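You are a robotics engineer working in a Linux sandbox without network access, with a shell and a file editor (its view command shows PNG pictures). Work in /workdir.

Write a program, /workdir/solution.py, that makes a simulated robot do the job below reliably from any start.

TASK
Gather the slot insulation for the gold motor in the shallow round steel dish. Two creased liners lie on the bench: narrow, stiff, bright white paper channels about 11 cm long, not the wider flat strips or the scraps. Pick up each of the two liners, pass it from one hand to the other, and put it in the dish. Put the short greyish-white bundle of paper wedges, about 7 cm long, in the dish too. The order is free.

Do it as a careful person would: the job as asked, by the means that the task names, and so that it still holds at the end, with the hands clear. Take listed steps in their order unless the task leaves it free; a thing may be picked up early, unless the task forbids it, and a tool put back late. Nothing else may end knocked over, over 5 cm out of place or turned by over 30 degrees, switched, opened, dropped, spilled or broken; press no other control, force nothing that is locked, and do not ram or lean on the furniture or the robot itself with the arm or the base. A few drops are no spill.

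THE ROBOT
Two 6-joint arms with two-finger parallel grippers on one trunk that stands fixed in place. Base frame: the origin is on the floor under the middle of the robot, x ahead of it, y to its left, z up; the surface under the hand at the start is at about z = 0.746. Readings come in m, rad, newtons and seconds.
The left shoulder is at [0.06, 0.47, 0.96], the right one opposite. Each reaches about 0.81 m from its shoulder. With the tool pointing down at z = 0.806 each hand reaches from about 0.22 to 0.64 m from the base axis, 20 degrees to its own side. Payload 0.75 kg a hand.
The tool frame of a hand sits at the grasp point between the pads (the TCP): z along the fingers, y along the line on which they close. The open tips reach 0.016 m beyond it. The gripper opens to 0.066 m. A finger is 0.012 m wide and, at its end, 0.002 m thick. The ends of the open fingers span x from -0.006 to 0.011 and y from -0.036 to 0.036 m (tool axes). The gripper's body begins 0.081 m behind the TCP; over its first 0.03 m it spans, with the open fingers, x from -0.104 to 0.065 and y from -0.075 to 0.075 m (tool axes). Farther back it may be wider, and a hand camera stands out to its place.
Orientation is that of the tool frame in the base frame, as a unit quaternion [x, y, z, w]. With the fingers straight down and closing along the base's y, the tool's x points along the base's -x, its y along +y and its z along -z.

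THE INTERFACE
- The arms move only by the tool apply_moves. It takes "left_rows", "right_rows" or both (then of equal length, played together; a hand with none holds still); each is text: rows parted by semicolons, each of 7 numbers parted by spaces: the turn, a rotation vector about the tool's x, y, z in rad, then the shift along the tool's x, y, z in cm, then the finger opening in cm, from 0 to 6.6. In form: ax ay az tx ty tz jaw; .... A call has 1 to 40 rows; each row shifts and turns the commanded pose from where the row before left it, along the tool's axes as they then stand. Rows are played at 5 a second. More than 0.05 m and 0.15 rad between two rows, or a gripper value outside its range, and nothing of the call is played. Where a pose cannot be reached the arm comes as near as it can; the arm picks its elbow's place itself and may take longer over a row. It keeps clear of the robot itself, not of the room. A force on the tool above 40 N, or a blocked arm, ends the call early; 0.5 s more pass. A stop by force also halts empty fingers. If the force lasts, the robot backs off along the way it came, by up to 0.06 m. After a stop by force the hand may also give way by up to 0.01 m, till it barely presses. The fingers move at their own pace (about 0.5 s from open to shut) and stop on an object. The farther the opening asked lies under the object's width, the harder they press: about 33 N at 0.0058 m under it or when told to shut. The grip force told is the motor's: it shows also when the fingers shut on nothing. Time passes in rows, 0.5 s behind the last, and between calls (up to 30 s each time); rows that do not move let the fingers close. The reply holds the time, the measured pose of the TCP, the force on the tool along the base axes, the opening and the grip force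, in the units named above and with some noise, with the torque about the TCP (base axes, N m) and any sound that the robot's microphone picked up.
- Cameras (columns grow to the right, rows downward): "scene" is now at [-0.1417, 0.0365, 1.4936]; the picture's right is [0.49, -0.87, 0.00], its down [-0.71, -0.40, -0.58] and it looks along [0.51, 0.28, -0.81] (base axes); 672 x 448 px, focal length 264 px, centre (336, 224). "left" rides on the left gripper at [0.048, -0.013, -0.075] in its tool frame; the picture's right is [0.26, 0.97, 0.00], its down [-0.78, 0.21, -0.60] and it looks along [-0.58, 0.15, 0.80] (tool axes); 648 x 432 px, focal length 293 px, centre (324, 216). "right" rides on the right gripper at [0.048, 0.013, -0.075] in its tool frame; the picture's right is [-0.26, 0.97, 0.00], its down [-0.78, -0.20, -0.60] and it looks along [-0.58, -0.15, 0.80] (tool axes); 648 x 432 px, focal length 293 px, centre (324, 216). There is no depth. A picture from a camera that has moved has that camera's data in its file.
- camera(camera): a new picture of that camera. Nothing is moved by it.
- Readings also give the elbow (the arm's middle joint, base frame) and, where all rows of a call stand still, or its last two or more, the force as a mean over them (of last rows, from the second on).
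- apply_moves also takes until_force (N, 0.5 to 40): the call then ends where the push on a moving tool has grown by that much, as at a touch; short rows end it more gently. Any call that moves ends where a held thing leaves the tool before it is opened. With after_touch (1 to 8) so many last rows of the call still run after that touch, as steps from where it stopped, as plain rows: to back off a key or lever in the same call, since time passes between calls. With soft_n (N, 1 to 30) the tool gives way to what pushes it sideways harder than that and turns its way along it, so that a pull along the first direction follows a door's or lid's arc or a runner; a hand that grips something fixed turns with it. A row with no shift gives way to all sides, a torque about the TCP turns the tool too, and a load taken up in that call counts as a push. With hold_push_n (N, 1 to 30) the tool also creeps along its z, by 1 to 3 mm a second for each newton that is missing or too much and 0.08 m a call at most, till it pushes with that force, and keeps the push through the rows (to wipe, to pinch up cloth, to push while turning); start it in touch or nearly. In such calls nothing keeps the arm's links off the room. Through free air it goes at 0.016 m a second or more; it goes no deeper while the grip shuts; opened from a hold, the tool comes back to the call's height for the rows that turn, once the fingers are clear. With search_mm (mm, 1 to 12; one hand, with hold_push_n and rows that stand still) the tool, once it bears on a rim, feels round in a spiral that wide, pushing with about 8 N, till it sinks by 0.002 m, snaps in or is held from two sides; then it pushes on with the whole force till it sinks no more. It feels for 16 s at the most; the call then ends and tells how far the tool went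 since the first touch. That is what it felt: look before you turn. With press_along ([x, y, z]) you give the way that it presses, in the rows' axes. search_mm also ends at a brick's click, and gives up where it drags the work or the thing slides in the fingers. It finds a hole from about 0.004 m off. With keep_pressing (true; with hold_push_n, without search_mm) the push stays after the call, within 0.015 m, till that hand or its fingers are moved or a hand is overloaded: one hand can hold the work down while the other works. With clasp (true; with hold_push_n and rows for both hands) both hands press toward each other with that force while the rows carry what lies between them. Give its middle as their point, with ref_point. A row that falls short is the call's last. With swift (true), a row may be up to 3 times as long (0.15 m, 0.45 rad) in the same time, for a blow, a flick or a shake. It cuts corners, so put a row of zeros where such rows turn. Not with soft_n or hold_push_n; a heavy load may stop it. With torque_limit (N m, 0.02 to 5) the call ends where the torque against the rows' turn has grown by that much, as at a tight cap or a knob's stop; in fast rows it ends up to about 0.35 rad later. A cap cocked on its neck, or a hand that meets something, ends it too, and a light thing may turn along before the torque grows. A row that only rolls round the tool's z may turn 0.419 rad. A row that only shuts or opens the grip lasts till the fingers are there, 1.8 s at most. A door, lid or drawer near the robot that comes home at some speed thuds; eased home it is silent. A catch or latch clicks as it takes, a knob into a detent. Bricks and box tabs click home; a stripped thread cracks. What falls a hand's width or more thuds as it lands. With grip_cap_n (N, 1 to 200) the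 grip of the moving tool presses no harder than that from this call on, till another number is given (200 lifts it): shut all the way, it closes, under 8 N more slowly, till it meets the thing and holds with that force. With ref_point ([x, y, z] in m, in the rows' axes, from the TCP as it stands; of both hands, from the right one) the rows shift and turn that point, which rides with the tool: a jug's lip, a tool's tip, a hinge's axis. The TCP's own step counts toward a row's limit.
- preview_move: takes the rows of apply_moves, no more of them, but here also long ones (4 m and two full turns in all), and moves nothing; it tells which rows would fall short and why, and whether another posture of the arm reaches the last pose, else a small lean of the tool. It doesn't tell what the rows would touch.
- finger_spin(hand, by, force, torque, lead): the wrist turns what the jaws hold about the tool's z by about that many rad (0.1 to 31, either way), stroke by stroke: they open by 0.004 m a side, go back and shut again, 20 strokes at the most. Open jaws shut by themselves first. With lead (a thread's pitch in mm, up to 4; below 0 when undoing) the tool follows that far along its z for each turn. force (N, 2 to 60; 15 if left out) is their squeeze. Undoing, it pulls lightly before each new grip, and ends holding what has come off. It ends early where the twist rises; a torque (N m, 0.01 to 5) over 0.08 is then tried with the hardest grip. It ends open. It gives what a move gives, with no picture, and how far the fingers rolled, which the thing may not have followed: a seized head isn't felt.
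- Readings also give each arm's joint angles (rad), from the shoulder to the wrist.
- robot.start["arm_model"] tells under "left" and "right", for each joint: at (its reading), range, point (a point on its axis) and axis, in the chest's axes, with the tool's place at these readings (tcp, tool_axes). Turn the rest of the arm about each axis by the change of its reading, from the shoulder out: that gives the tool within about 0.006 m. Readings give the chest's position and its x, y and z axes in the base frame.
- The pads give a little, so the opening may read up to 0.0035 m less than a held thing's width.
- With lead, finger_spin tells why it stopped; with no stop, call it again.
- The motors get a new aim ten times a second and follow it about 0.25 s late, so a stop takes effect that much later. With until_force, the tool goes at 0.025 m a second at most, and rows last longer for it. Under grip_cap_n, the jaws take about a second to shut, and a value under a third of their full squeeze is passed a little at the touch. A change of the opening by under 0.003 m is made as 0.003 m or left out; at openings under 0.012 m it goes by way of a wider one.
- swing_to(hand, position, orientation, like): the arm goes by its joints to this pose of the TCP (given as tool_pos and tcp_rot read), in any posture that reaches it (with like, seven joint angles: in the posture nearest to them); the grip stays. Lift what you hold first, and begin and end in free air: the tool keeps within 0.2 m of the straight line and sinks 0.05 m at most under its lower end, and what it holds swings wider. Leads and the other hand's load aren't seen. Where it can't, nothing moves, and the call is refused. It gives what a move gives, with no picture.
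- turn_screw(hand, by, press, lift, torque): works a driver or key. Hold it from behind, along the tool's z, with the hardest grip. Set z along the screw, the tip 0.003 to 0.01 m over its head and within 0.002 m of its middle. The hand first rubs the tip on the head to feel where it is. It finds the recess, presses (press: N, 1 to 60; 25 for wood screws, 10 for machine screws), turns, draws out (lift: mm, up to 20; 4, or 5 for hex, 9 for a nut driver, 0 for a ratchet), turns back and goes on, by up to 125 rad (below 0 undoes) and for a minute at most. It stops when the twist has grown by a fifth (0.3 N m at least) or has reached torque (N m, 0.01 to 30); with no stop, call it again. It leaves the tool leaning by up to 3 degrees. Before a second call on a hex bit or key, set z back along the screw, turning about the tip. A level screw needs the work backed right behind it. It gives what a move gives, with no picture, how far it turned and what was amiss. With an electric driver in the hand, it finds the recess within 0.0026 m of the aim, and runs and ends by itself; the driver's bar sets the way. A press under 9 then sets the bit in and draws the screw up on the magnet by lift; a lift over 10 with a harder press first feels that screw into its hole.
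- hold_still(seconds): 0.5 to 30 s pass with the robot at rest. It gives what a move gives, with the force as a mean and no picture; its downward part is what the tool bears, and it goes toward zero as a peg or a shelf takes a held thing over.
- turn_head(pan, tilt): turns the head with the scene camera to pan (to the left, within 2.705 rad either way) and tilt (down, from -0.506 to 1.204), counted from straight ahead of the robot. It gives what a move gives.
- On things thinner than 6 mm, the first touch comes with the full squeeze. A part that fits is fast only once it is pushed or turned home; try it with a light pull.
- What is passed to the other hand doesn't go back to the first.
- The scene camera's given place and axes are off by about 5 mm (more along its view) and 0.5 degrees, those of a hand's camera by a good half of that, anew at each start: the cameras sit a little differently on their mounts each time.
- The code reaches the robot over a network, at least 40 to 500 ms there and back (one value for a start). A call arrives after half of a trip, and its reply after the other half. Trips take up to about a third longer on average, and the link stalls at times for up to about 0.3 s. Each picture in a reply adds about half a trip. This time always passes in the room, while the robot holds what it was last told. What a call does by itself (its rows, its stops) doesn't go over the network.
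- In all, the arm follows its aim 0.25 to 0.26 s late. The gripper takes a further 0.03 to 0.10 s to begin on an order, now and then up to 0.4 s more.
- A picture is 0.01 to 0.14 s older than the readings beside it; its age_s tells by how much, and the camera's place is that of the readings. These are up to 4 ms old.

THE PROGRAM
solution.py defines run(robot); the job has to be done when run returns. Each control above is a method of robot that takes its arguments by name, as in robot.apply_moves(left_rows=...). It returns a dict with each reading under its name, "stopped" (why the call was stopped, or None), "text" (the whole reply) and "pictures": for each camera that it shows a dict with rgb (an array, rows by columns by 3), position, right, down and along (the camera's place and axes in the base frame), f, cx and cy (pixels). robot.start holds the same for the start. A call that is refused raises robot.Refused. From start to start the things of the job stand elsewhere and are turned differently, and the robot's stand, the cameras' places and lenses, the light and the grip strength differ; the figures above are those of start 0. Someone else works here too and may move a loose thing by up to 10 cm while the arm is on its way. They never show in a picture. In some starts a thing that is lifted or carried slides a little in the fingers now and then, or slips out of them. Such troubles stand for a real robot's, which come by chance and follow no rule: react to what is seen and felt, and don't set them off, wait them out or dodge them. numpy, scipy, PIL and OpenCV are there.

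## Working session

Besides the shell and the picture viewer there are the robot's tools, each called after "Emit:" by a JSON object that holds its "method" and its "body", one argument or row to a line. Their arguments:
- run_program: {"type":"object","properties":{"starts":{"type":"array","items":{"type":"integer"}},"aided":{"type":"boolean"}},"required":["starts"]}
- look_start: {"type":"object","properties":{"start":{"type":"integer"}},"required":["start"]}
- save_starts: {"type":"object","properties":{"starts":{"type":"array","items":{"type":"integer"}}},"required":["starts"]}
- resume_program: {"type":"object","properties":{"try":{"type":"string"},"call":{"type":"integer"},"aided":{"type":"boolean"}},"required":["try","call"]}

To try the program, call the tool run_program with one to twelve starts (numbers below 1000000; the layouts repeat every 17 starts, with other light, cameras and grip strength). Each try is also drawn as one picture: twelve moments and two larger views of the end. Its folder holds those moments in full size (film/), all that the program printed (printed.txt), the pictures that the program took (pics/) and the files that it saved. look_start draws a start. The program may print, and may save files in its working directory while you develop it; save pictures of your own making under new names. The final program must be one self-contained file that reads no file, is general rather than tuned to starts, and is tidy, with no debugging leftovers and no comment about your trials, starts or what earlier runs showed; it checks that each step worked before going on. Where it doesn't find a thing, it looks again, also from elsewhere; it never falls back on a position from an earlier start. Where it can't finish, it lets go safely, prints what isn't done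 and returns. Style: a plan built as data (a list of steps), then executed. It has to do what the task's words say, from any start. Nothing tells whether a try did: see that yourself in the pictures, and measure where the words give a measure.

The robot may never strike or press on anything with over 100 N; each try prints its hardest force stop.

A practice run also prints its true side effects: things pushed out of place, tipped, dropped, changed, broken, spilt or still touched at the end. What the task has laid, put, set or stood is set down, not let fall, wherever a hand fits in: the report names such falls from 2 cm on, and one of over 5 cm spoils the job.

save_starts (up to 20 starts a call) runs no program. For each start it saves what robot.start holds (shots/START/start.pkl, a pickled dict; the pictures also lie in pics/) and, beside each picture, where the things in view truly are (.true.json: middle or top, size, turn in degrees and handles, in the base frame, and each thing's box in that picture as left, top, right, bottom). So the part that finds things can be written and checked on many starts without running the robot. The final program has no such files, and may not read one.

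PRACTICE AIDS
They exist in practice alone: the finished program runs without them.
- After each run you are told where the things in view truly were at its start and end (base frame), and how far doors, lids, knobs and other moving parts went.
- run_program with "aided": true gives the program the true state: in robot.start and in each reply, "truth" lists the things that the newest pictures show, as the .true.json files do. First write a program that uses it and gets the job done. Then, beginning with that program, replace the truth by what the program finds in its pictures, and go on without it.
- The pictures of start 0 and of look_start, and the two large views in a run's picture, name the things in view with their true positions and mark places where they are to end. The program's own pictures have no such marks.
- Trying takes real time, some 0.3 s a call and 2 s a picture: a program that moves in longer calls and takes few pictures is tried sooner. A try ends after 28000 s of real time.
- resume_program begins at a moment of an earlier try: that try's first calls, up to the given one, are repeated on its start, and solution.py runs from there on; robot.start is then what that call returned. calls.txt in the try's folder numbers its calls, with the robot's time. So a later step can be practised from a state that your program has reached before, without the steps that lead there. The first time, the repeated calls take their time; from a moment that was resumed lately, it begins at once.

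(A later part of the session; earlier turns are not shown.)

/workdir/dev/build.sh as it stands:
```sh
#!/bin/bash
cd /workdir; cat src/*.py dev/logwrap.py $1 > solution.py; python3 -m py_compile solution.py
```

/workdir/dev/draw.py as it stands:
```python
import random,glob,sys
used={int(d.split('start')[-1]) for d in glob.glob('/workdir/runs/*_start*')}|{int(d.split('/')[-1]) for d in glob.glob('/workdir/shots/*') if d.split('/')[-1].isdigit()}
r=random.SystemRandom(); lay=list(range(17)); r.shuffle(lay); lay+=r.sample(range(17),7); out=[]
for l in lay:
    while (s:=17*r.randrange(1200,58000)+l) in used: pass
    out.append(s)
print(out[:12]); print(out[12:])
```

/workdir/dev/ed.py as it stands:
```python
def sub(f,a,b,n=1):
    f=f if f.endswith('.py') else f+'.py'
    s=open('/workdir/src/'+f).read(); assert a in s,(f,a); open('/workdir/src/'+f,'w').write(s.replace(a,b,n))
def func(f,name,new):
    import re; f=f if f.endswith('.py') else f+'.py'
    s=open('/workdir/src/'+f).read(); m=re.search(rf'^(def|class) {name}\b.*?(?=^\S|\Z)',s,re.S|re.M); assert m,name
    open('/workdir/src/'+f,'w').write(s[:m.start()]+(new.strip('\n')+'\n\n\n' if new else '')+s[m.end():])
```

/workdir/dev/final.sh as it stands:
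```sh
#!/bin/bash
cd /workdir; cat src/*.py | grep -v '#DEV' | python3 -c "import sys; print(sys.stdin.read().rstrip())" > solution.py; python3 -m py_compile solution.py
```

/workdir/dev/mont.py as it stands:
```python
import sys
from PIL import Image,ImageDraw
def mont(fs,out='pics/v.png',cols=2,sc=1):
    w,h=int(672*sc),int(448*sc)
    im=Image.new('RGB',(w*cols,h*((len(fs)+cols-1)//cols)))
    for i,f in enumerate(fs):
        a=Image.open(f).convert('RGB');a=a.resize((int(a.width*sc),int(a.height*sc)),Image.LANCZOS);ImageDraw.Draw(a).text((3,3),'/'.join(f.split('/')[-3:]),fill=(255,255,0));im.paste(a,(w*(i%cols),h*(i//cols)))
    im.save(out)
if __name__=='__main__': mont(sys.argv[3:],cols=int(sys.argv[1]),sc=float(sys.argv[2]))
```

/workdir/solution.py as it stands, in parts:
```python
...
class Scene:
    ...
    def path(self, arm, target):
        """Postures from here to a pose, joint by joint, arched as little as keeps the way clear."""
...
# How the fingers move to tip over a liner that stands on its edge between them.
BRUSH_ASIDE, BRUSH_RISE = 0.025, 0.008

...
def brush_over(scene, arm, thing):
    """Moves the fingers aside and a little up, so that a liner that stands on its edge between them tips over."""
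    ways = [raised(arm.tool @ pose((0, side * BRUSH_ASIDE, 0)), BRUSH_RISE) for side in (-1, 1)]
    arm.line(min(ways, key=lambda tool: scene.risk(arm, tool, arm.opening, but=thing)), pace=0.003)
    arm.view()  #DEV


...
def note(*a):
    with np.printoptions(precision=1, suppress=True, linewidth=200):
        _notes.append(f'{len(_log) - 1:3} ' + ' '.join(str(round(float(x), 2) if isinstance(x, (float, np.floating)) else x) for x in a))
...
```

```bash
cd /workdir && grep -n -B14 -A25 "stood on its edge" runs/081_start560518/notes.txt | tail -45 | cut -c1-150; ls runs/081_start560518/pics | grep png | tr '\n' ' '; echo; grep -v "#\|travel" runs/081_start37/notes.txt | cut -c1-170
```

```text
57- 77 #11 liner ok 0.99 d [ 1.2 13.7 17.8] r [0.2 0.1 5. ] skew [-0.1 -1.4 -1.3] sz [-0.   2.1] play [-0.1  0.   0.1]
58- 79 #12 liner ok 0.98 d [0.1 4.1 7.9] r [0.1 0.6 5.5] skew [-0.7 -4.2 -1.2] sz [-0.5  5.3] play [ 0.2 -0.2  0. ]
59- 82 #13 liner ok 0.93 d [2.9 2.1 8.2] r [-0.   0.3  6.2] skew [-2.4 -4.9 -1.3] sz [-0.5  5.5] play [ 0.2 -1.4 -0.1]
60- 90 lower [1.3 0.  0.5] lag 1.75 Fz 5.6 5.7
--
107-166 set [-0.2 -0.3 -0.8]
108-167 closed right 13.9 15.5
109-168 384s hand_over left 1
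110-169 travel right arch 0.0 off [ 0.8  0.2 -2.4] [ 39.7 -36.7  92.2 -56.4 -68.9 -62.1]
111-170 travel left arch 0.0 off [1.3 0.1 0.2] [-42.7 -47.1 123.6  42.  -80.3 -98.5]
112-171 #30 liner ok 0.92 d [  3.7   5.  -32.3] r [-0.5 -1.9  3.5] skew [ 0.4  1.2 -1.2] sz [-0.  -0.3] play [ 0.  -0.1  0. ]
113-174 travel left arch 0.08 off [ 0.8 -0.2  2.8] [-56.3 -39.4  35.2  -0.2  93.6 137.5]
114-175 #31 liner ok 0.91 d [-11.1  14.8   9.9] r [0.3 3.1 1.1] skew [-0.3  2.2 -0.6] sz [-0.1  0.9] play [0. 0. 0.]
115-177 #32 liner ok 0.78 d [-7.9 11.1 10.3] r [ 2.7 -0.2  1.2] skew [-1.8  4.  -0.6] sz [-0.4  2.9] play [-0.5 -0.2 -0. ]
116-184 travel right arch 0.32 off [-0.2  1.5  0.7] [  0.1 -95.7  92.6   0.3  92.8   0.1]
117-185 lay [314.3  46.8 750.4] 60.0
118-187 travel left arch 0.0 off [-0.7 -1.6  0.4] [ -58.5  -45.6   68.3    0.2   67.1 -118.1]
119-202 lower [ 0.8 -1.3 22.6] lag 0.0 Fz 8.5 4.2
120-208 travel left arch 0.0 off [0.6 0.4 0.5] [  0.1 -95.5  92.4  -0.   93.    0.1]
121:209 SETBACK stood on its edge
122-209 486s withdraw
123-214 492s survey
124-216 survey 0 dish [472.2 -49.7 759.1] can [ 544.2 -305.7  746.7] None [ 408.9 -188.1]
125-217 travel right arch 0.0 off [ 2.5 -3.5 -2.1] [-46.  -94.3  91.9   0.1  93.1  -0.1]
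126-220 survey 1 dish [472.2 -49.7 759.1] can [ 536.2 -305.7  746.7] None [ 408.9 -188.1]
127-221 travel left arch 0.0 off [-1.4 -2.7  0.1] [ 45.6 -96.4  93.3   0.1  92.6  -0.1]
128-224 survey 2 dish [472.2 -49.7 759.1] can [ 536.2 -305.7  746.7] None [ 408.9 -188.1]
129-225 travel right arch 0.0 off [-1.9 -2.   6. ] [ 54.6 -71.3  79.8  -0.   80.8  -0. ]
130-227 travel right arch 0.0 off [ 1.2  1.7 -0.6] [-45.2 -95.6  92.8  -0.3  92.8   0.3]
131-228 survey 3 dish [472.2 -49.7 759.1] can [ 536.2 -305.7  746.7] None [ 408.9 -188.1]
132-229 travel right arch 0.0 off [-0.8 -1.9  1.3] [ 54.4 -70.7  79.8   0.2  80.7  94. ]
133-231 travel right arch 0.0 off [-1.8 -0.7 -1. ] [-46.1 -95.7  93.   -0.1  92.7  -0.2]
134-232 survey 4 dish [472.2 -49.7 759.1] can [ 536.2 -305.7  746.7] None [ 408.9 -188.1]
135-233 travel right arch 0.0 off [-1.1  1.1  1.4] [ 54.7 -70.3  79.3   0.2  80.7 -93.8]
136-235 travel right arch 0.0 off [ 0.8 -1.1  1.3] [-45.8 -95.3  92.1  -0.1  93.1   0.2]
137-236 survey 5 dish [472.2 -49.7 759.1] can [ 536.2 -305.7  746.7] None [ 408.9 -188.1]
138-238 travel left arch 0.0 off [ 0.7 -0.7  0.4] [-63.3 -70.   79.1   0.1  80.8   0. ]
139-241 travel left arch 0.0 off [-0.3  0.2 -2.3] [ 45.9 -95.3  92.9   0.   92.8   0.2]
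140-242 survey 6 dish [472.2 -49.7 759.1] can [ 536.2 -305.7  746.7] None [ 408.9 -188.1]
141-244 travel left arch 0.0 off [1.5 1.1 0. ] [-63.1 -70.   79.1   0.1  81.2  93.7]
142-247 travel left arch 0.0 off [ 0.4  0.5 -1.2] [ 45.8 -95.2  92.5   0.   93.    0.3]
143-248 survey 7 dish [472.2 -49.7 759.1] can [ 536.2 -305.7  746.7] None [ 408.9 -188.1]
144-250 travel left arch 0.0 off [0.2 1.  1.5] [-63.2 -70.4  79.4  -0.   80.9 -93.9]
145-253 travel left arch 0.0 off [ 0.8  1.2 -0.8] [ 45.8 -95.4  92.6   0.1  92.6   0.3]
146-254 survey 8 dish [472.2 -49.7 759.1] can [ 536.2 -305.7  746.7] None [ 408.9 -188.1]
000_left.png 000_right.png 000_scene.png 002_left.png 004_right.png 007_scene.png 010_left.png 012_left.png 016_left.png 021_left.png 030_right.png 036_right.png 039_right.png 071_right.png 081_scene.png 084_left.png 094_scene.png 097_right.png 099_right.png 102_right.png 112_right.png 114_right.png 120_scene.png 122_scene.png 125_right.png 127_right.png 130_right.png 139_right.png 146_left.png 148_left.png 151_left.png 163_left.png 164_left.png 166_left.png 168_left.png 180_left.png 185_right.png 187_right.png 190_right.png 195_right.png 201_left.png 206_left.png 208_left.png 238_left.png 240_left.png 250_scene.png 254_scene.png 258_scene.png 260_right.png 264_right.png 269_right.png 275_left.png 281_left.png 288_left.png 295_right.png 297_right.png 300_right.png 310_right.png 316_right.png 318_right.png 320_right.png 329_right.png 333_scene.png 335_scene.png 337_scene.png 339_scene.png 341_right.png 345_right.png 350_right.png 355_left.png 362_left.png 368_left.png 373_scene.png 375_scene.png 377_scene.png 379_scene.png 381_right.png 385_right.png 389_right.png 395_left.png 401_left.png 408_left.png 413_scene.png 
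  0 0s get_ready
  0 mount left [ 1.4  0.1 -6.4] 0.67
  2 mount left [ 1.4  0.1 -6.5] 1.0
  2 mount right [-4.3 -3.3  0.4] 0.93
  4 4s survey
  6 survey 0 dish [515.7 125.4 762.9] can [ 555.7 -226.6  750. ] [347.8  56.4] [354.3 259.2] [ 418.7 -111.7]
  6 plan 0 1.94
  6 plan 1 7.6
  6 plan 2 6.62
  6 6s pick_up right 0
 20 lower [0.8 1.7 2.2] lag 6.78 Fz 10.0 5.5
 21 touch [-0.5  1.8 -2.9] grip [  0. -16.   0.]
 21 set [-0.5  1.8 -2.9]
 22 closed right 14.1 16.2
 23 47s hand_over left 0
 36 SETBACK there is no clear way for the right hand
 36 89s withdraw
 47 116s survey
 49 survey 0 dish [520.4 126.2 758.4] can [ 560.4 -225.8  746.2] [346.1  22.4] [356.6 260.5] [ 421.3 -112.4]
 49 plan 0 2.61
 49 plan 1 8.38
 49 plan 2 6.86
 49 117s pick_up right 0
 51 SETBACK the liner stands on its edge
 51 139s withdraw
 59 155s survey
 61 survey 0 dish [518.2 125.4 759.7] can [ 558.2 -226.6  746.2] [346.4  22.3] [356.5 260.5] [ 421.3 -112.5]
 61 plan 0 0.5
 61 plan 1 8.07
 61 plan 2 6.86
 61 156s lay_flat left 0
 77 lower [ 1.  -1.6  0.3] lag 0.0 Fz 5.4 5.3
 78 touch [-1.  -0.8 -0.5] grip [-12.6   0.  179.6]
 84 216s confirm
 86 217s survey
 88 survey 0 dish [520.5 126.2 758.3] can [ 560.5 -225.8  746.2] [333.7  12.8] [356.5 260.5] [ 421.3 -112.5]
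 88 plan 0 2.11
 88 plan 1 8.39
 88 plan 2 6.74
 88 219s pick_up right 0
100 lower [0.2 1.6 0.8] lag 1.2 Fz 4.3 5.5
101 touch [ 0.6  1.3 -0.7] grip [  0.   0. 180.]
101 set [ 0.6  1.3 -0.7]
102 closed right 14.4 14.5
103 258s hand_over left 0
103 meet [ 340.    50.  1007.1] 0.0 lean -20.0
104 SETBACK stopped in row 11 (right hand): the held thing left the tool; the commanded pose is now the measured one
104 263s withdraw
111 277s survey
113 survey 0 dish [519.8 126.2 759.1] can [ 559.8 -225.8  747.1] [455.2  64.9] [355.9 260.5] [ 420.7 -112.2]
113 plan 1 8.3
113 plan 0 8.98
113 plan 2 6.71
113 278s pick_up left 1
125 lower [ 1.5 -1.1  0.9] lag 1.63 Fz 6.6 5.3
126 touch [-1.5  0.5 -0.8] grip [0. 0. 0.]
126 set [-1.5  0.5 -0.8]
127 closed left 14.1 16.3
128 319s hand_over right 1
133 SETBACK the right hand does not reach that far
133 340s withdraw
140 355s survey
148 survey 2 dish [519.9 129.  759.5] can [ 559.8 -225.8  747.1] [451.6  68.8] [ 418.9 -109.6]
148 plan 1 8.33
148 plan 0 9.13
148 plan 2 6.8
148 372s hand_over right 1
148 meet [340.   50.  967.8] 45.0 lean -46.0
157 take [-1.  -0.2  1. ] [-0.9 -0.5  0.6]
158 closed right 14.1 14.8
163 438s put_in_dish right 1
165 SETBACK the dish is not where the right hand looked for it
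165 446s withdraw
169 451s survey
171 survey 0 dish [516.8 125.1 761.3] can [ 559.8 -225.8  747.1] None None
171 plan 1 6.72
171 452s put_in_dish right 1
184 lower [2.3 1.9 9.2] lag 6.0 Fz 9.3 5.2
184 placed [ -7.   -7.7 -13.3] wanted [-9.5 -5.5 -3.7] [ 51.3 -11.7  32.6  15.   21.6 -15.1]
189 484s confirm
191 485s survey
193 survey 0 dish [517.6 123.1 760.9] can [ 557.6 -220.9  747.8] None [ 421.8 -112.8]
195 survey 1 dish [517.6 123.1 760.9] can [ 557.6 -220.9  747.8] None [ 421.8 -112.8]
199 survey 2 dish [517.6 123.1 760.9] can [ 557.6 -228.9  747.8] [446.3  61.8] [ 421.8 -112.8]
199 plan 0 9.24
199 plan 2 6.6
199 500s pick_up left 0
212 lower [ 0.4 -1.4  2.2] lag 2.36 Fz 9.3 5.3
213 touch [-0.2 -1.6 -2.2] grip [  0. -23.   0.]
213 set [-0.2 -1.6 -2.2]
214 closed left 14.1 14.6
215 541s hand_over right 0
215 meet [340.   50.  967.2] 45.0 lean -46.0
223 SETBACK stopped in row 6 (left hand): the held thing left the tool; the commanded pose is now the measured one
223 570s withdraw
236 602s survey
238 survey 0 dish [516.  124.9 760.6] can [ 556.  -227.1  747.2] [381.3 109.2] [ 418.9 -112.4]
238 plan 0 5.02
238 plan 2 6.58
238 604s pick_up right 0
254 lower [0.2 0.6 1.3] lag 2.59 Fz 9.6 5.3
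255 touch [ 0.   0.2 -1.7] grip [ 46.6  -0.  173.9]
255 set [ 0.   0.2 -1.7]
256 closed right 14.1 14.8
257 647s hand_over left 0
257 meet [ 340.    50.  1007.5] -15.0 lean -24.0
265 take [-0.7  0.5  0.8] [ 0.9 -0.7 -0.5]
266 closed left 14.1 16.0
271 693s put_in_dish left 0
288 lower [ 1.4 -1.4  2.5] lag 15.0 Fz 8.5 4.9
288 placed [  1.4   1.5 -13.6] wanted [  0.    0.  -11.1] [-33.7 -35.5  70.8 -17.6  31.1  31. ]
293 733s pick_up right 2
308 lower [0.4 0.1 2.8] lag 0.0 Fz 8.8 5.2
309 touch [-0.3 -0.  -3. ] grip [-25.1   0.  178.2]
309 set [-0.3 -0.  -3. ]
310 closed right 20.2 14.5
311 766s lay_on_bench right 2
311 lay [332.    1.  754.5] 90.0
327 lower [ 2.7  4.3 27.8] lag 9.0 Fz 10.2 4.9
333 814s pick_up left 2
347 lower [ 1.5 -2.   1.7] lag 2.96 Fz 8.8 5.1
348 touch [-2.1  1.5 -2.9] grip [-25.1   0.  178.2]
348 set [-2.1  1.5 -2.9]
349 closed left 20.2 14.2
350 845s put_in_dish left 2
360 lower [ 0.7 -0.2  0.5] lag 0.0 Fz 5.7 5.5
360 placed [  0.7   0.3 -22.3] wanted [  0.    0.  -21.8] [ -34.   -34.4   63.   -10.7   45.9 -146.5]
365 873s confirm
```

```bash
cd /workdir && python3 dev/mont.py 2 0.9 runs/081_start560518/pics/{238_left,240_left,250_scene,275_left}.png
```

```text
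(no output)
```

View /workdir/pics/v.png

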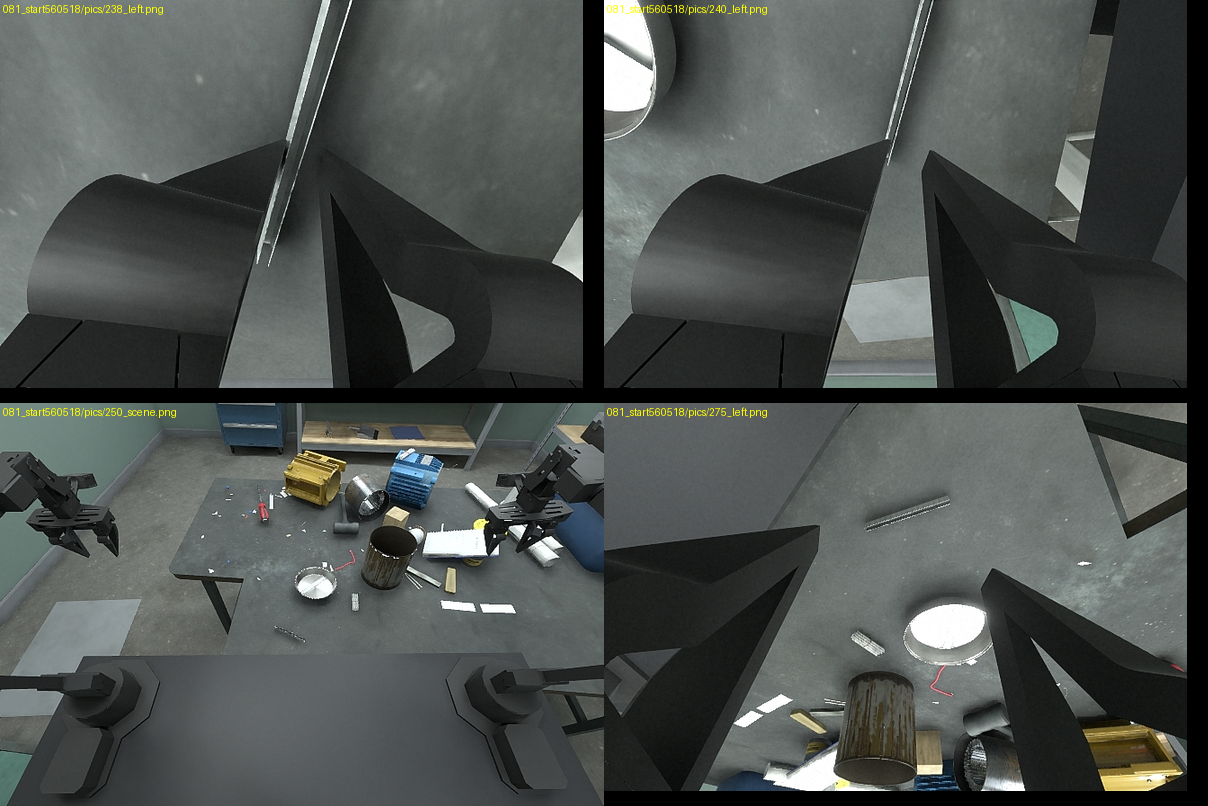

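```bash
cd /workdir && python3 - <<'E'
import sys; sys.path.insert(0,'dev')
from ed import *
sub('60_choices','BRUSH_ASIDE, BRUSH_RISE = 0.025, 0.008','BRUSH_ASIDE, BRUSH_RISE = 0.04, 0.016')
sub('70_steps','"""Moves the fingers aside and a little up, so that a liner that stands on its edge between them tips over."""','"""Moves the fingers aside and slowly up, so that a liner that stands on its edge between them tips over."""')
E
bash dev/build.sh dev/x_edge.py && tail -1 solution.py
```

```text
CHOOSERS[hand_over] = CHOOSERS[_hand_over]
```

Emit:
{"method": "run_program", "body": {
  "starts": [560518,20,11,37,28,3]
}}

```text
start 560518: the program ran to its end; ended at 696 s after 315 calls; force stops 0; side effects: liner went back to the first hand; liner went back to the first hand; picture: runs/082_start560518/film.png
truly, at the start (base frame, m): creased slot liner middle [0.398, 0.083, 0.744], turned 101.0 degrees; steel parts dish middle [0.482, -0.049, 0.761], turned 80.0 degrees; creased slot liner middle [0.24, 0.034, 0.744], turned -138.0 degrees; short wedge bundle middle [0.417, -0.188, 0.747], turned 85.0 degrees; paper scrap middle [0.535, 0.167, 0.742], turned 85.0 degrees; open varnish can middle [0.552, -0.308, 0.825], turned 105.0 degrees; paper scrap middle [0.586, -0.118, 0.741], turned 85.0 degrees; red wire offcut middle [0.631, -0.174, 0.742], turned 85.0 degrees; paper offcut middle [0.608, -0.092, 0.741], its own corners [[0.595, -0.084, 0.74], [0.595, -0.1, 0.74], [0.621, -0.099, 0.74], [0.62, -0.083, 0.74]], 100% lying open; white wire offcut middle [0.516, -0.425, 0.742], turned 85.0 degrees; flat steel bar middle [0.577, -0.414, 0.746], turned 139.0 degrees; flat liner blank middle [0.401, -0.553, 0.741], its own corners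 [[0.425, -0.499, 0.74], [0.391, -0.495, 0.74], [0.377, -0.606, 0.74], [0.41, -0.61, 0.741]], 100% lying open
truly, at the end (base frame, m): creased slot liner middle [0.492, -0.043, 0.758], turned 40.0 degrees; steel parts dish middle [0.482, -0.049, 0.761], turned 80.0 degrees; creased slot liner middle [0.476, -0.051, 0.764], turned 135.0 degrees; short wedge bundle middle [0.479, -0.05, 0.774], turned 172.0 degrees; flat liner blank middle [0.401, -0.553, 0.741], its own corners [[0.425, -0.499, 0.74], [0.391, -0.495, 0.74], [0.377, -0.606, 0.74], [0.41, -0.61, 0.741]], 100% lying open; wooden tamping stick middle [0.513, -0.56, 0.747], turned 69.0 degrees; open varnish can middle [0.552, -0.308, 0.825], turned 105.0 degrees; white wire offcut middle [0.516, -0.425, 0.742], turned 85.0 degrees; flat liner blank middle [0.388, -0.687, 0.741], its own corners [[0.407, -0.632, 0.74], [0.373, -0.631, 0.74], [0.369, -0.742, 0.74], [0.403, -0.744, 0.74]], 100% lying open; flat steel bar middle [0.577, -0.414, 0.746], turned 139.0 degrees
width 0.0062
Setback in hand_over: stood on its edge
Setback in pick_up: the liner stands on its edge
width 0.0068
Setback in hand_over: stood on its edge
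Both liners and the wedge bundle are in the dish.

start 20: the program ran to its end; ended at 630 s after 287 calls; force stops 0; side effects: none; picture: runs/082_start20/film.png
truly, at the start (base frame, m): creased slot liner middle [0.357, 0.262, 0.744], turned -147.0 degrees; steel parts dish middle [0.52, 0.125, 0.762], turned -10.0 degrees; creased slot liner middle [0.352, 0.055, 0.744], turned -82.0 degrees; short wedge bundle middle [0.42, -0.115, 0.748], turned 89.0 degrees; paper scrap middle [0.539, 0.44, 0.742], turned 89.0 degrees; blue sleeve offcut middle [0.593, 0.382, 0.743], turned 89.0 degrees; paper scrap middle [0.512, 0.247, 0.742], turned 89.0 degrees; open varnish can middle [0.563, -0.225, 0.826], turned 109.0 degrees; paper scrap middle [0.583, -0.033, 0.741], turned 89.0 degrees; paper offcut middle [0.603, -0.005, 0.741], its own corners [[0.589, 0.001, 0.741], [0.591, -0.015, 0.741], [0.617, -0.012, 0.741], [0.615, 0.004, 0.741]], 100% lying open; red wire offcut middle [0.633, -0.086, 0.742], turned 89.0 degrees; paper scrap middle [0.738, 0.531, 0.741], turned 89.0 degrees; white wire offcut middle [0.535, -0.345, 0.742], turned 89.0 degrees; flat steel bar middle [0.595, -0.328, 0.746], turned 143.0 degrees
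truly, at the end (base frame, m): creased slot liner middle [0.517, 0.123, 0.764], turned -39.0 degrees; steel parts dish middle [0.52, 0.124, 0.762], turned -11.0 degrees; creased slot liner middle [0.514, 0.118, 0.758], turned -151.0 degrees; short wedge bundle middle [0.519, 0.13, 0.774], turned -150.0 degrees; flat liner blank middle [0.429, -0.48, 0.741], its own corners [[0.449, -0.425, 0.741], [0.415, -0.423, 0.741], [0.409, -0.535, 0.741], [0.443, -0.537, 0.741]], 100% lying open; flat liner blank middle [0.426, -0.615, 0.741], its own corners [[0.442, -0.558, 0.741], [0.408, -0.559, 0.741], [0.411, -0.671, 0.741], [0.445, -0.67, 0.741]], 100% lying open; wooden tamping stick middle [0.541, -0.479, 0.748], turned 73.0 degrees; white wire offcut middle [0.535, -0.345, 0.742], turned 89.0 degrees; open varnish can middle [0.563, -0.225, 0.826], turned 109.0 degrees; flux tin lid middle [0.656, -0.59, 0.795], turned -111.0 degrees
width 0.0068
Setback in hand_over: there is no clear way for the right hand
Setback in pick_up: the liner stands on its edge
Setback in hand_over: the right hand does not reach that far
Both liners and the wedge bundle are in the dish.

start 11: the program ran to its end; ended at 499 s after 242 calls; force stops 0; side effects: none; picture: runs/082_start11/film.png
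truly, at the start (base frame, m): creased slot liner middle [0.498, 0.074, 0.757], turned 101.0 degrees; steel parts dish middle [0.581, -0.058, 0.775], turned 80.0 degrees; creased slot liner middle [0.34, 0.025, 0.757], turned -138.0 degrees; short wedge bundle middle [0.517, -0.197, 0.761], turned 85.0 degrees; open varnish can middle [0.652, -0.317, 0.839], turned 105.0 degrees; paper scrap middle [0.685, -0.127, 0.754], turned 85.0 degrees
truly, at the end (base frame, m): creased slot liner middle [0.58, -0.058, 0.788], turned 132.0 degrees; steel parts dish middle [0.581, -0.058, 0.775], turned 80.0 degrees; creased slot liner middle [0.591, -0.074, 0.771], turned -58.0 degrees; short wedge bundle middle [0.579, -0.062, 0.778], turned 131.0 degrees; flat liner blank middle [0.5, -0.562, 0.754], its own corners [[0.524, -0.508, 0.754], [0.491, -0.504, 0.754], [0.476, -0.615, 0.754], [0.51, -0.62, 0.754]], 100% lying open; flat liner blank middle [0.488, -0.696, 0.754], its own corners [[0.507, -0.641, 0.754], [0.473, -0.64, 0.754], [0.469, -0.752, 0.754], [0.503, -0.753, 0.754]], 100% lying open; wooden tamping stick middle [0.612, -0.569, 0.761], turned 69.0 degrees; white wire offcut middle [0.616, -0.434, 0.755], turned 85.0 degrees; open varnish can middle [0.652, -0.317, 0.839], turned 105.0 degrees
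Setback in hand_over: the right hand does not reach that far
width 0.0069
Setback in hand_over: stood on its edge
Setback in hand_over: stopped in row 27 (left hand): the held thing left the tool; the commanded pose is now the measured one
Both liners and the wedge bundle are in the dish.

start 37: the program ran to its end; ended at 667 s after 299 calls; force stops 0; side effects: none; picture: runs/082_start37/film.png
truly, at the start (base frame, m): creased slot liner middle [0.357, 0.262, 0.751], turned -147.0 degrees; steel parts dish middle [0.52, 0.125, 0.768], turned -10.0 degrees; creased slot liner middle [0.352, 0.055, 0.751], turned -82.0 degrees; short wedge bundle middle [0.42, -0.115, 0.754], turned 89.0 degrees; open varnish can middle [0.563, -0.225, 0.832], turned 109.0 degrees; paper offcut middle [0.603, -0.005, 0.748], its own corners [[0.589, 0.001, 0.747], [0.591, -0.015, 0.747], [0.617, -0.012, 0.747], [0.615, 0.004, 0.747]], 100% lying open; paper scrap middle [0.583, -0.033, 0.748], turned 89.0 degrees
truly, at the end (base frame, m): creased slot liner middle [0.523, 0.119, 0.771], turned -42.0 degrees; steel parts dish middle [0.518, 0.126, 0.768], turned -7.0 degrees; creased slot liner middle [0.526, 0.135, 0.764], turned -109.0 degrees; short wedge bundle middle [0.515, 0.128, 0.78], turned -162.0 degrees; flat liner blank middle [0.429, -0.48, 0.748], its own corners [[0.449, -0.425, 0.747], [0.415, -0.423, 0.747], [0.409, -0.535, 0.747], [0.443, -0.537, 0.748]], 100% lying open; flat liner blank middle [0.426, -0.615, 0.748], its own corners [[0.442, -0.558, 0.747], [0.408, -0.559, 0.747], [0.411, -0.671, 0.747], [0.445, -0.67, 0.747]], 100% lying open; wooden tamping stick middle [0.541, -0.479, 0.754], turned 73.0 degrees;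 white wire offcut middle [0.535, -0.345, 0.749], turned 89.0 degrees; open varnish can middle [0.563, -0.225, 0.832], turned 109.0 degrees; flux tin lid middle [0.656, -0.59, 0.802], turned -111.0 degrees; flat steel bar middle [0.595, -0.328, 0.753], turned 143.0 degrees
width 0.007
Setback in hand_over: stood on its edge
Setback in pick_up: the liner stands on its edge
width 0.0
Setback in hand_over: hook missed
Setback in put_in_dish: the right arm fell short
Both liners and the wedge bundle are in the dish.

start 28: the program ran to its end; ended at 657 s after 307 calls; force stops 0; side effects: liner went back to the first hand; liner went back to the first hand; picture: runs/082_start28/film.png
truly, at the start (base frame, m): creased slot liner middle [0.398, 0.083, 0.751], turned 101.0 degrees; steel parts dish middle [0.482, -0.049, 0.768], turned 80.0 degrees; creased slot liner middle [0.24, 0.034, 0.751], turned -138.0 degrees; short wedge bundle middle [0.417, -0.188, 0.754], turned 85.0 degrees; open varnish can middle [0.552, -0.308, 0.832], turned 105.0 degrees; paper scrap middle [0.586, -0.118, 0.748], turned 85.0 degrees; red wire offcut middle [0.631, -0.174, 0.749], turned 85.0 degrees; paper offcut middle [0.608, -0.092, 0.748], its own corners [[0.595, -0.084, 0.748], [0.595, -0.1, 0.748], [0.621, -0.099, 0.748], [0.62, -0.083, 0.748]], 100% lying open; white wire offcut middle [0.516, -0.425, 0.749], turned 85.0 degrees; flat steel bar middle [0.577, -0.414, 0.753], turned 139.0 degrees; flat liner blank middle [0.401, -0.553, 0.748], its own corners [[0.425, -0.499, 0.748], [0.391, -0.495, 0.748], [0.377, -0.606, 0.748], [0.41, -0.61, 0.748]], 100% lying open
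truly, at the end (base frame, m): creased slot liner middle [0.489, -0.043, 0.765], turned 40.0 degrees; steel parts dish middle [0.482, -0.049, 0.768], turned 80.0 degrees; creased slot liner middle [0.479, -0.05, 0.771], turned 132.0 degrees; short wedge bundle middle [0.477, -0.054, 0.781], turned 136.0 degrees; flat liner blank middle [0.401, -0.553, 0.748], its own corners [[0.425, -0.499, 0.748], [0.391, -0.495, 0.748], [0.377, -0.606, 0.748], [0.41, -0.61, 0.748]], 100% lying open; wooden tamping stick middle [0.513, -0.56, 0.754], turned 69.0 degrees; white wire offcut middle [0.516, -0.425, 0.749], turned 85.0 degrees; open varnish can middle [0.552, -0.308, 0.832], turned 105.0 degrees; flat liner blank middle [0.388, -0.687, 0.748], its own corners [[0.407, -0.632, 0.748], [0.373, -0.631, 0.748], [0.369, -0.742, 0.748], [0.403, -0.744, 0.748]], 100% lying open; flat steel bar middle [0.577, -0.414, 0.753], turned 139.0 degrees; flux tin lid middle [0.619, -0.679, 0.802], turned -115.0 degrees
width 0.0067
Setback in hand_over: stood on its edge
Setback in pick_up: the liner stands on its edge
width 0.0067
Setback in hand_over: stood on its edge
Both liners and the wedge bundle are in the dish.

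start 3: the program ran to its end; ended at 678 s after 300 calls; force stops 1, the hardest at 40 N; side effects: liner went back to the first hand; picture: runs/082_start3/film.png
truly, at the start (base frame, m): creased slot liner middle [0.357, 0.262, 0.761], turned -147.0 degrees; steel parts dish middle [0.52, 0.125, 0.778], turned -10.0 degrees; creased slot liner middle [0.352, 0.055, 0.761], turned -82.0 degrees; short wedge bundle middle [0.42, -0.115, 0.764], turned 89.0 degrees; open varnish can middle [0.563, -0.225, 0.842], turned 109.0 degrees; paper scrap middle [0.583, -0.033, 0.758], turned 89.0 degrees; paper offcut middle [0.603, -0.005, 0.758], its own corners [[0.589, 0.001, 0.758], [0.591, -0.015, 0.758], [0.617, -0.012, 0.758], [0.615, 0.004, 0.758]], 100% lying open; red wire offcut middle [0.633, -0.086, 0.759], turned 89.0 degrees; paper scrap middle [0.539, 0.44, 0.759], turned 89.0 degrees; white wire offcut middle [0.535, -0.345, 0.759], turned 89.0 degrees; flat steel bar middle [0.595, -0.328, 0.763], turned 143.0 degrees
truly, at the end (base frame, m): creased slot liner middle [0.519, 0.122, 0.774], turned -40.0 degrees; steel parts dish middle [0.521, 0.123, 0.778], turned -13.0 degrees; creased slot liner middle [0.519, 0.118, 0.783], turned -41.0 degrees; short wedge bundle middle [0.517, 0.127, 0.791], turned -157.0 degrees; flat liner blank middle [0.429, -0.48, 0.758], its own corners [[0.449, -0.425, 0.758], [0.415, -0.423, 0.758], [0.409, -0.535, 0.758], [0.443, -0.537, 0.758]], 100% lying open; flat liner blank middle [0.426, -0.615, 0.758], its own corners [[0.442, -0.558, 0.758], [0.408, -0.559, 0.758], [0.411, -0.671, 0.758], [0.445, -0.67, 0.758]], 100% lying open; wooden tamping stick middle [0.541, -0.479, 0.764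], turned 73.0 degrees; white wire offcut middle [0.535, -0.345, 0.759], turned 89.0 degrees; open varnish can middle [0.563, -0.225, 0.842], turned 109.0 degrees; flux tin lid middle [0.656, -0.59, 0.812], turned -111.0 degrees; flat steel bar middle [0.595, -0.328, 0.763], turned 143.0 degrees
width 0.0069
Setback in hand_over: stood on its edge
Setback in hand_over: the right hand does not reach that far
Setback in put_in_dish: stopped in row 2 (right hand): the force on the tool passed its limit at 40 N (the readings are from after the stop); the commanded pose is now the measured one
Setback in pick_up: the liner stands on its edge
Both liners and the wedge bundle are in the dish.
```

```bash
cd /workdir && grep -c lay_flat runs/082*/notes.txt; grep -B12 -A22 "passed its limit" runs/082_start3/notes.txt | cut -c1-170; echo; grep -B10 -A16 "fell short" runs/082_start37/notes.txt | cut -c1-170; echo;  grep -B16 -A8 "held thing left" runs/082_start11/notes.txt | cut -c1-170
```

```text
runs/082_start11/notes.txt:0
runs/082_start20/notes.txt:1
runs/082_start28/notes.txt:1
runs/082_start3/notes.txt:1
runs/082_start37/notes.txt:1
runs/082_start560518/notes.txt:1
104 #15 liner ok 0.82 d [-6.4 -3.5  3.8] r [ 4.1 -0.9  2.3] skew [ 0.8 -0.5 -1.6] sz [-0.  -4.4] play [0.1 0.  0.4]
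105 take [ 0.2 -0.5  1.3] [-0.3  0.3  0.2]
106 closed right 14.1 14.9
110 travel left arch 0.0 off [ 0.4 -1.4  0.2] [ 45.8 -95.8  92.8  -0.3  92.8   0.5]
111 291s put_in_dish right 0
112 travel right arch 0.0 off [1.6 0.3 2.5] [ 54.4 -50.6  85.8 -20.4   9.4  23.5]
113 #16 dish ok 0.9 d [ 4.4 -4.9  1.2] r [ 0.3 -0.1  0. ] skew [ 0.7  0.8 -1.3] sz [ 0.1 -1. ] play [0. 0. 0.]
114 #17 liner ok 0.83 d [-0.8  0.   1. ] r [-0.3 -0.2 -0.3] skew [ 0. -0.  0.] sz [-0.   0.8] play [ 0.  -0.5 -0.1]
116 #18 dish ok 0.95 d [ 4.6 -0.6  1.6] r [ 0.6  0.  -0. ] skew [ 0.3  0.2 -2.1] sz [0.6 0.4] play [ 0.2 -0.  -0.1]
118 #19 dish ok 0.89 d [ 4.8 -0.3  1.6] r [ 0.7  0.1 -0. ] skew [ 0.3  0.1 -2.1] sz [0.5 1.2] play [ 0.2 -0.1 -0.1]
124 lower [1.  0.7 8.9] lag 3.0 Fz 10.1 5.3
124 placed [  1.1  -0.8 -12.7] wanted [ 0.   0.  -3.7] [ 53.1 -14.   34.3  -6.3  23.   10.3]
128 SETBACK stopped in row 2 (right hand): the force on the tool passed its limit at 40 N (the readings are from after the stop); the commanded pose is now the measured o
128 316s withdraw
135 travel right arch 0.08 off [ 2.4 -1.4  1. ] [ -0.4 -95.8  92.6   0.1  92.1  -0.4]
136 329s survey
138 survey 0 dish [516.3 128.5 773.1] can [ 556.3 -223.5  757.8] [369.1 115.1] [ 421.  -110.9]
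138 plan 1 9.62
138 plan 2 6.6
138 331s pick_up left 1
139 travel left arch 0.0 off [-1.1  0.1 -1.9] [-51.5 -71.2 110.7   4.1  35.1 -11.2]
140 #20 liner NO 0.51 d [-1.6 -3.4  3. ] r [-0.  -0.1  1. ] skew [-0.2  0.5 -0.3] sz [0.  0.1] play [0. 0. 0.]
140 #21 liner ok 0.81 d [-9.1 -1.2  7.3] r [-0.1  0.1  1. ] skew [-0.2 -0.1 -0.4] sz [-0.   1.1] play [-0.   0.   0.1]
140 SETBACK the liner stands on its edge
140 348s withdraw
144 travel left arch 0.0 off [-1.1 -1.3  0.4] [ 45.8 -95.7  92.7   0.1  93.2  -0. ]
147 364s survey
149 survey 0 dish [518.2 128.6 772. ] can [ 558.2 -223.4  757.8] [369.2 115. ] [ 420.8 -110.9]
149 plan 1 1.22
149 plan 2 6.6
149 366s lay_flat left 1
150 travel left arch 0.0 off [-0.2 -0.8  1.2] [-48.7 -45.7  65.4  -0.8  77.8  -4.9]
151 #22 liner ok 0.58 d [-3.1 -4.1  6. ] r [ 0.  -0.   1.5] skew [-0.3  0.2 -0.4] sz [0.1 0. ] play [-0.  0.  0.]
151 #23 liner ok 0.99 d [-3.3 -8.   4.6] r [0.1 0.3 1.4] skew [-0.6 -1.2 -0.4] sz [-0.2  2.4] play [0. 0. 0.]
153 #24 liner ok 0.99 d [-4.1 -5.9  4.2] r [-0.2  0.6  1.5] skew [-1.  -0.4 -0.4] sz [-0.4  3.6] play [-0.3 -0.2 -0. ]

195 closed right 13.8 15.6
199 travel left arch 0.0 off [-1.6 -0.1 -1.4] [  0.1 -95.9  93.2  -0.1  92.7  -0.3]
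200 489s put_in_dish right 1
201 travel right arch 0.0 off [ 0.1  0.7 -0.4] [ 54.4 -49.5  92.3  37.5  -5.7 -34.8]
202 #36 dish ok 0.83 d [ 5.2 -7.8  3.6] r [ 0.3 -0.2 -0. ] skew [ 0.6  1.  -1.7] sz [ 0.1 -0.5] play [0. 0. 0.]
203 #37 liner ok 0.95 d [ 3.5  0.1 -1.6] r [0.5 1.5 0.2] skew [ 0. -0.  0.] sz [ 0.1 -1.4] play [-0.1 -0.6  0.2]
208 #38 dish ok 0.93 d [-5.6 -6.6 -0.2] r [-1.2 -1.9 -0. ] skew [-1.7  1.9 -3.2] sz [-0.6  0.9] play [-0.8 -0.1 -0.2]
210 #39 dish ok 0.79 d [-3.6 -6.6 -1.3] r [-1.4 -1.6 -0. ] skew [-1.2  1.9 -3.4] sz [-0.3  2.1] play [ 0.1  0.5 -0.9]
213 lower [-0.2 -7.9 -0.1] lag 0.0 Fz 10.1 5.5
213 placed [  0.    8.2 -16.1] wanted [  0.    0.  -16.7] [  53.2  -16.4   45.2  154.2  -10.1 -149.2]
217 SETBACK the right arm fell short
217 516s withdraw
224 travel right arch 0.0 off [ 7.7 -1.9 -5. ] [ -0.2 -94.1  92.3  -0.2  91.9  -0.2]
225 530s survey
227 survey 0 dish [513.  125.8 762.3] can [ 553.  -226.2  747.7] [ 419.  -112.1]
227 plan 2 6.55
227 531s pick_up right 2
228 travel right arch 0.24 off [ -0.5  -1.4 -13.1] [  50.9  -48.6   77.5  -15.5   53.3 -120.8]
229 #40 wedge ok 1.0 d [ 0.1  0.3 -0.4] r [-0.   0.   2.8] skew [ 0.1  0.1 -0.7] sz [ 0.  -0.7] play [ 0.  0. -0.]
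231 #41 wedge ok 0.99 d [-0.9 -0.9 -1.5] r [-0.1  0.1  2.9] skew [-0.6 -0.4 -0.9] sz [ 0.2 -0.1] play [ 0.1 -0.1 -0.1]
234 #42 wedge ok 0.97 d [-0.5 -0.9 -2. ] r [-0.2  0.   2.9] skew [-0.6 -0.2 -0.9] sz [0.2 0.5] play [-0.1  0.  -0.1]
241 lower [-0.2 -0.5  2.7] lag 0.0 Fz 11.4 4.9
242 #43 wedge ok 0.96 d [-0.4 -1.  -1.8] r [-0.2 -0.   2.9] skew [-0.7 -0.1 -1. ] sz [0.1 0.7] play [-0.1 -0.   0.1]
242 touch [ 0.3 -0.4 -2.5] grip [-25.1   0.  178.2]
242 set [ 0.3 -0.4 -2.5]
243 closed right 20.2 14.0
244 565s lay_on_bench right 2

157 333s withdraw
162 338s survey
164 survey 0 dish [576.5 -60.5 766.9] can [ 648.5 -324.5  751.2] [409.5 -91.2]
164 plan 1 4.71
164 339s pick_up left 1
165 travel left arch 0.0 off [ 1.5 -2.3  1.1] [-49.2 -40.2  63.3 -17.4  48.8  44.6]
166 #27 liner ok 0.98 d [ 1.9  9.6 -6.9] r [0.2 0.3 1.2] skew [-0.6 -2.   0. ] sz [-0.1  0.2] play [-0. -0. -0.]
168 #28 liner ok 0.97 d [ 5.4 10.  -6.1] r [-0.   0.1  0.5] skew [-2.  -2.2 -0.2] sz [-0.2  0.5] play [ 0.1 -0.3  0.2]
171 #29 liner ok 0.95 d [ 4.7  8.3 -5.6] r [-0.  -0.7  1.5] skew [-1.9 -2.7  0.8] sz [-0.3  0.5] play [0.6 0.2 0.1]
177 lower [0.8 0.5 1.8] lag 3.0 Fz 8.8 4.4
178 #30 liner ok 0.94 d [ 4.5  8.  -4.9] r [-0.  -1.1  1.6] skew [-1.8 -3.   0.8] sz [-0.4  0.2] play [0.6 0.2 0.3]
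178 touch [ 0.6  1.  -1.4] grip [  0. -30.   0.]
178 set [ 0.6  1.  -1.4]
179 closed left 14.1 15.8
180 367s hand_over right 1
180 meet [340.   50.  968.5] 45.0 lean -36.0
181 SETBACK stopped in row 27 (left hand): the held thing left the tool; the commanded pose is now the measured one
181 375s withdraw
186 travel left arch 0.0 off [ 0.3  1.2 -1. ] [  0.3 -95.4  92.7   0.   93.    0.1]
189 390s survey
191 survey 0 dish [578.8 -60.6 764.5] can [ 650.8 -324.6  748.5] [373.  26.]
191 plan 1 3.38
191 391s pick_up left 1
192 travel left arch 0.0 off [-0.9  2.2 -0.4] [-64.2 -45.6  68.6   7.8  64.  -66.6]
193 #31 liner ok 0.97 d [ 7.7 16.  -1.6] r [-0.4  0.1  0.5] skew [ 1.8 -0.3  0. ] sz [-0.2  0.8] play [ 0. -0. -0.]
```

```bash
cd /workdir && python3 - <<'E'
import glob,re,collections
tot=collections.Counter(); n=collections.Counter()
for d in sorted(glob.glob('runs/*_start*')):
    r=int(d.split('/')[1][:3])
    if r<30: continue
    try: t=open(d+'/printed.txt').read()
    except: continue
    n[r]+=1
    m=re.findall(r'Setback in (\w+): (?:stopped in row (\d+) \((\w+) hand\): the held thing left|the [\w ]+ has left the (\w+))',t)
    if m: print(d,[(a,b,c or e) for a,b,c,e in m]); tot[r]+=1
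print(sum(n.values()),sum(tot.values()))
E
```

```text
runs/031_start10009 [('lay_on_ledge', '16', 'right')]
runs/047_start420106 [('hand_over', '1', 'right')]
runs/050_start223 [('lay_on_ledge', '7', 'left')]
runs/065_start738875 [('pick_up', '', 'left')]
runs/066_start738875 [('pick_up', '', 'left')]
runs/076_start738875 [('hand_over', '2', 'left'), ('hand_over', '10', 'left'), ('hand_over', '9', 'left')]
runs/081_start37 [('hand_over', '11', 'right'), ('hand_over', '6', 'left')]
runs/082_start11 [('hand_over', '27', 'left')]
186 8
```

```bash
cd /workdir && bash dev/final.sh && grep -c "note(\|#DEV" solution.py; awk 'length>120' solution.py | wc -l; wc -l solution.py; python3 -m pyflakes solution.py 2>/dev/null; rm -rf bak/src_083; cp -r src bak/src_083; cp solution.py bak/solution_final_083.py; python3 dev/draw.py
```

```text
0
0
1754 solution.py
[84404, 551772, 244978, 338921, 868983, 83216, 323582, 981068, 78778, 881005, 238811, 893867]
[958768, 185752, 351327, 377032, 973331, 903923, 230626, 132119, 931126, 237221, 396651, 686937]
```

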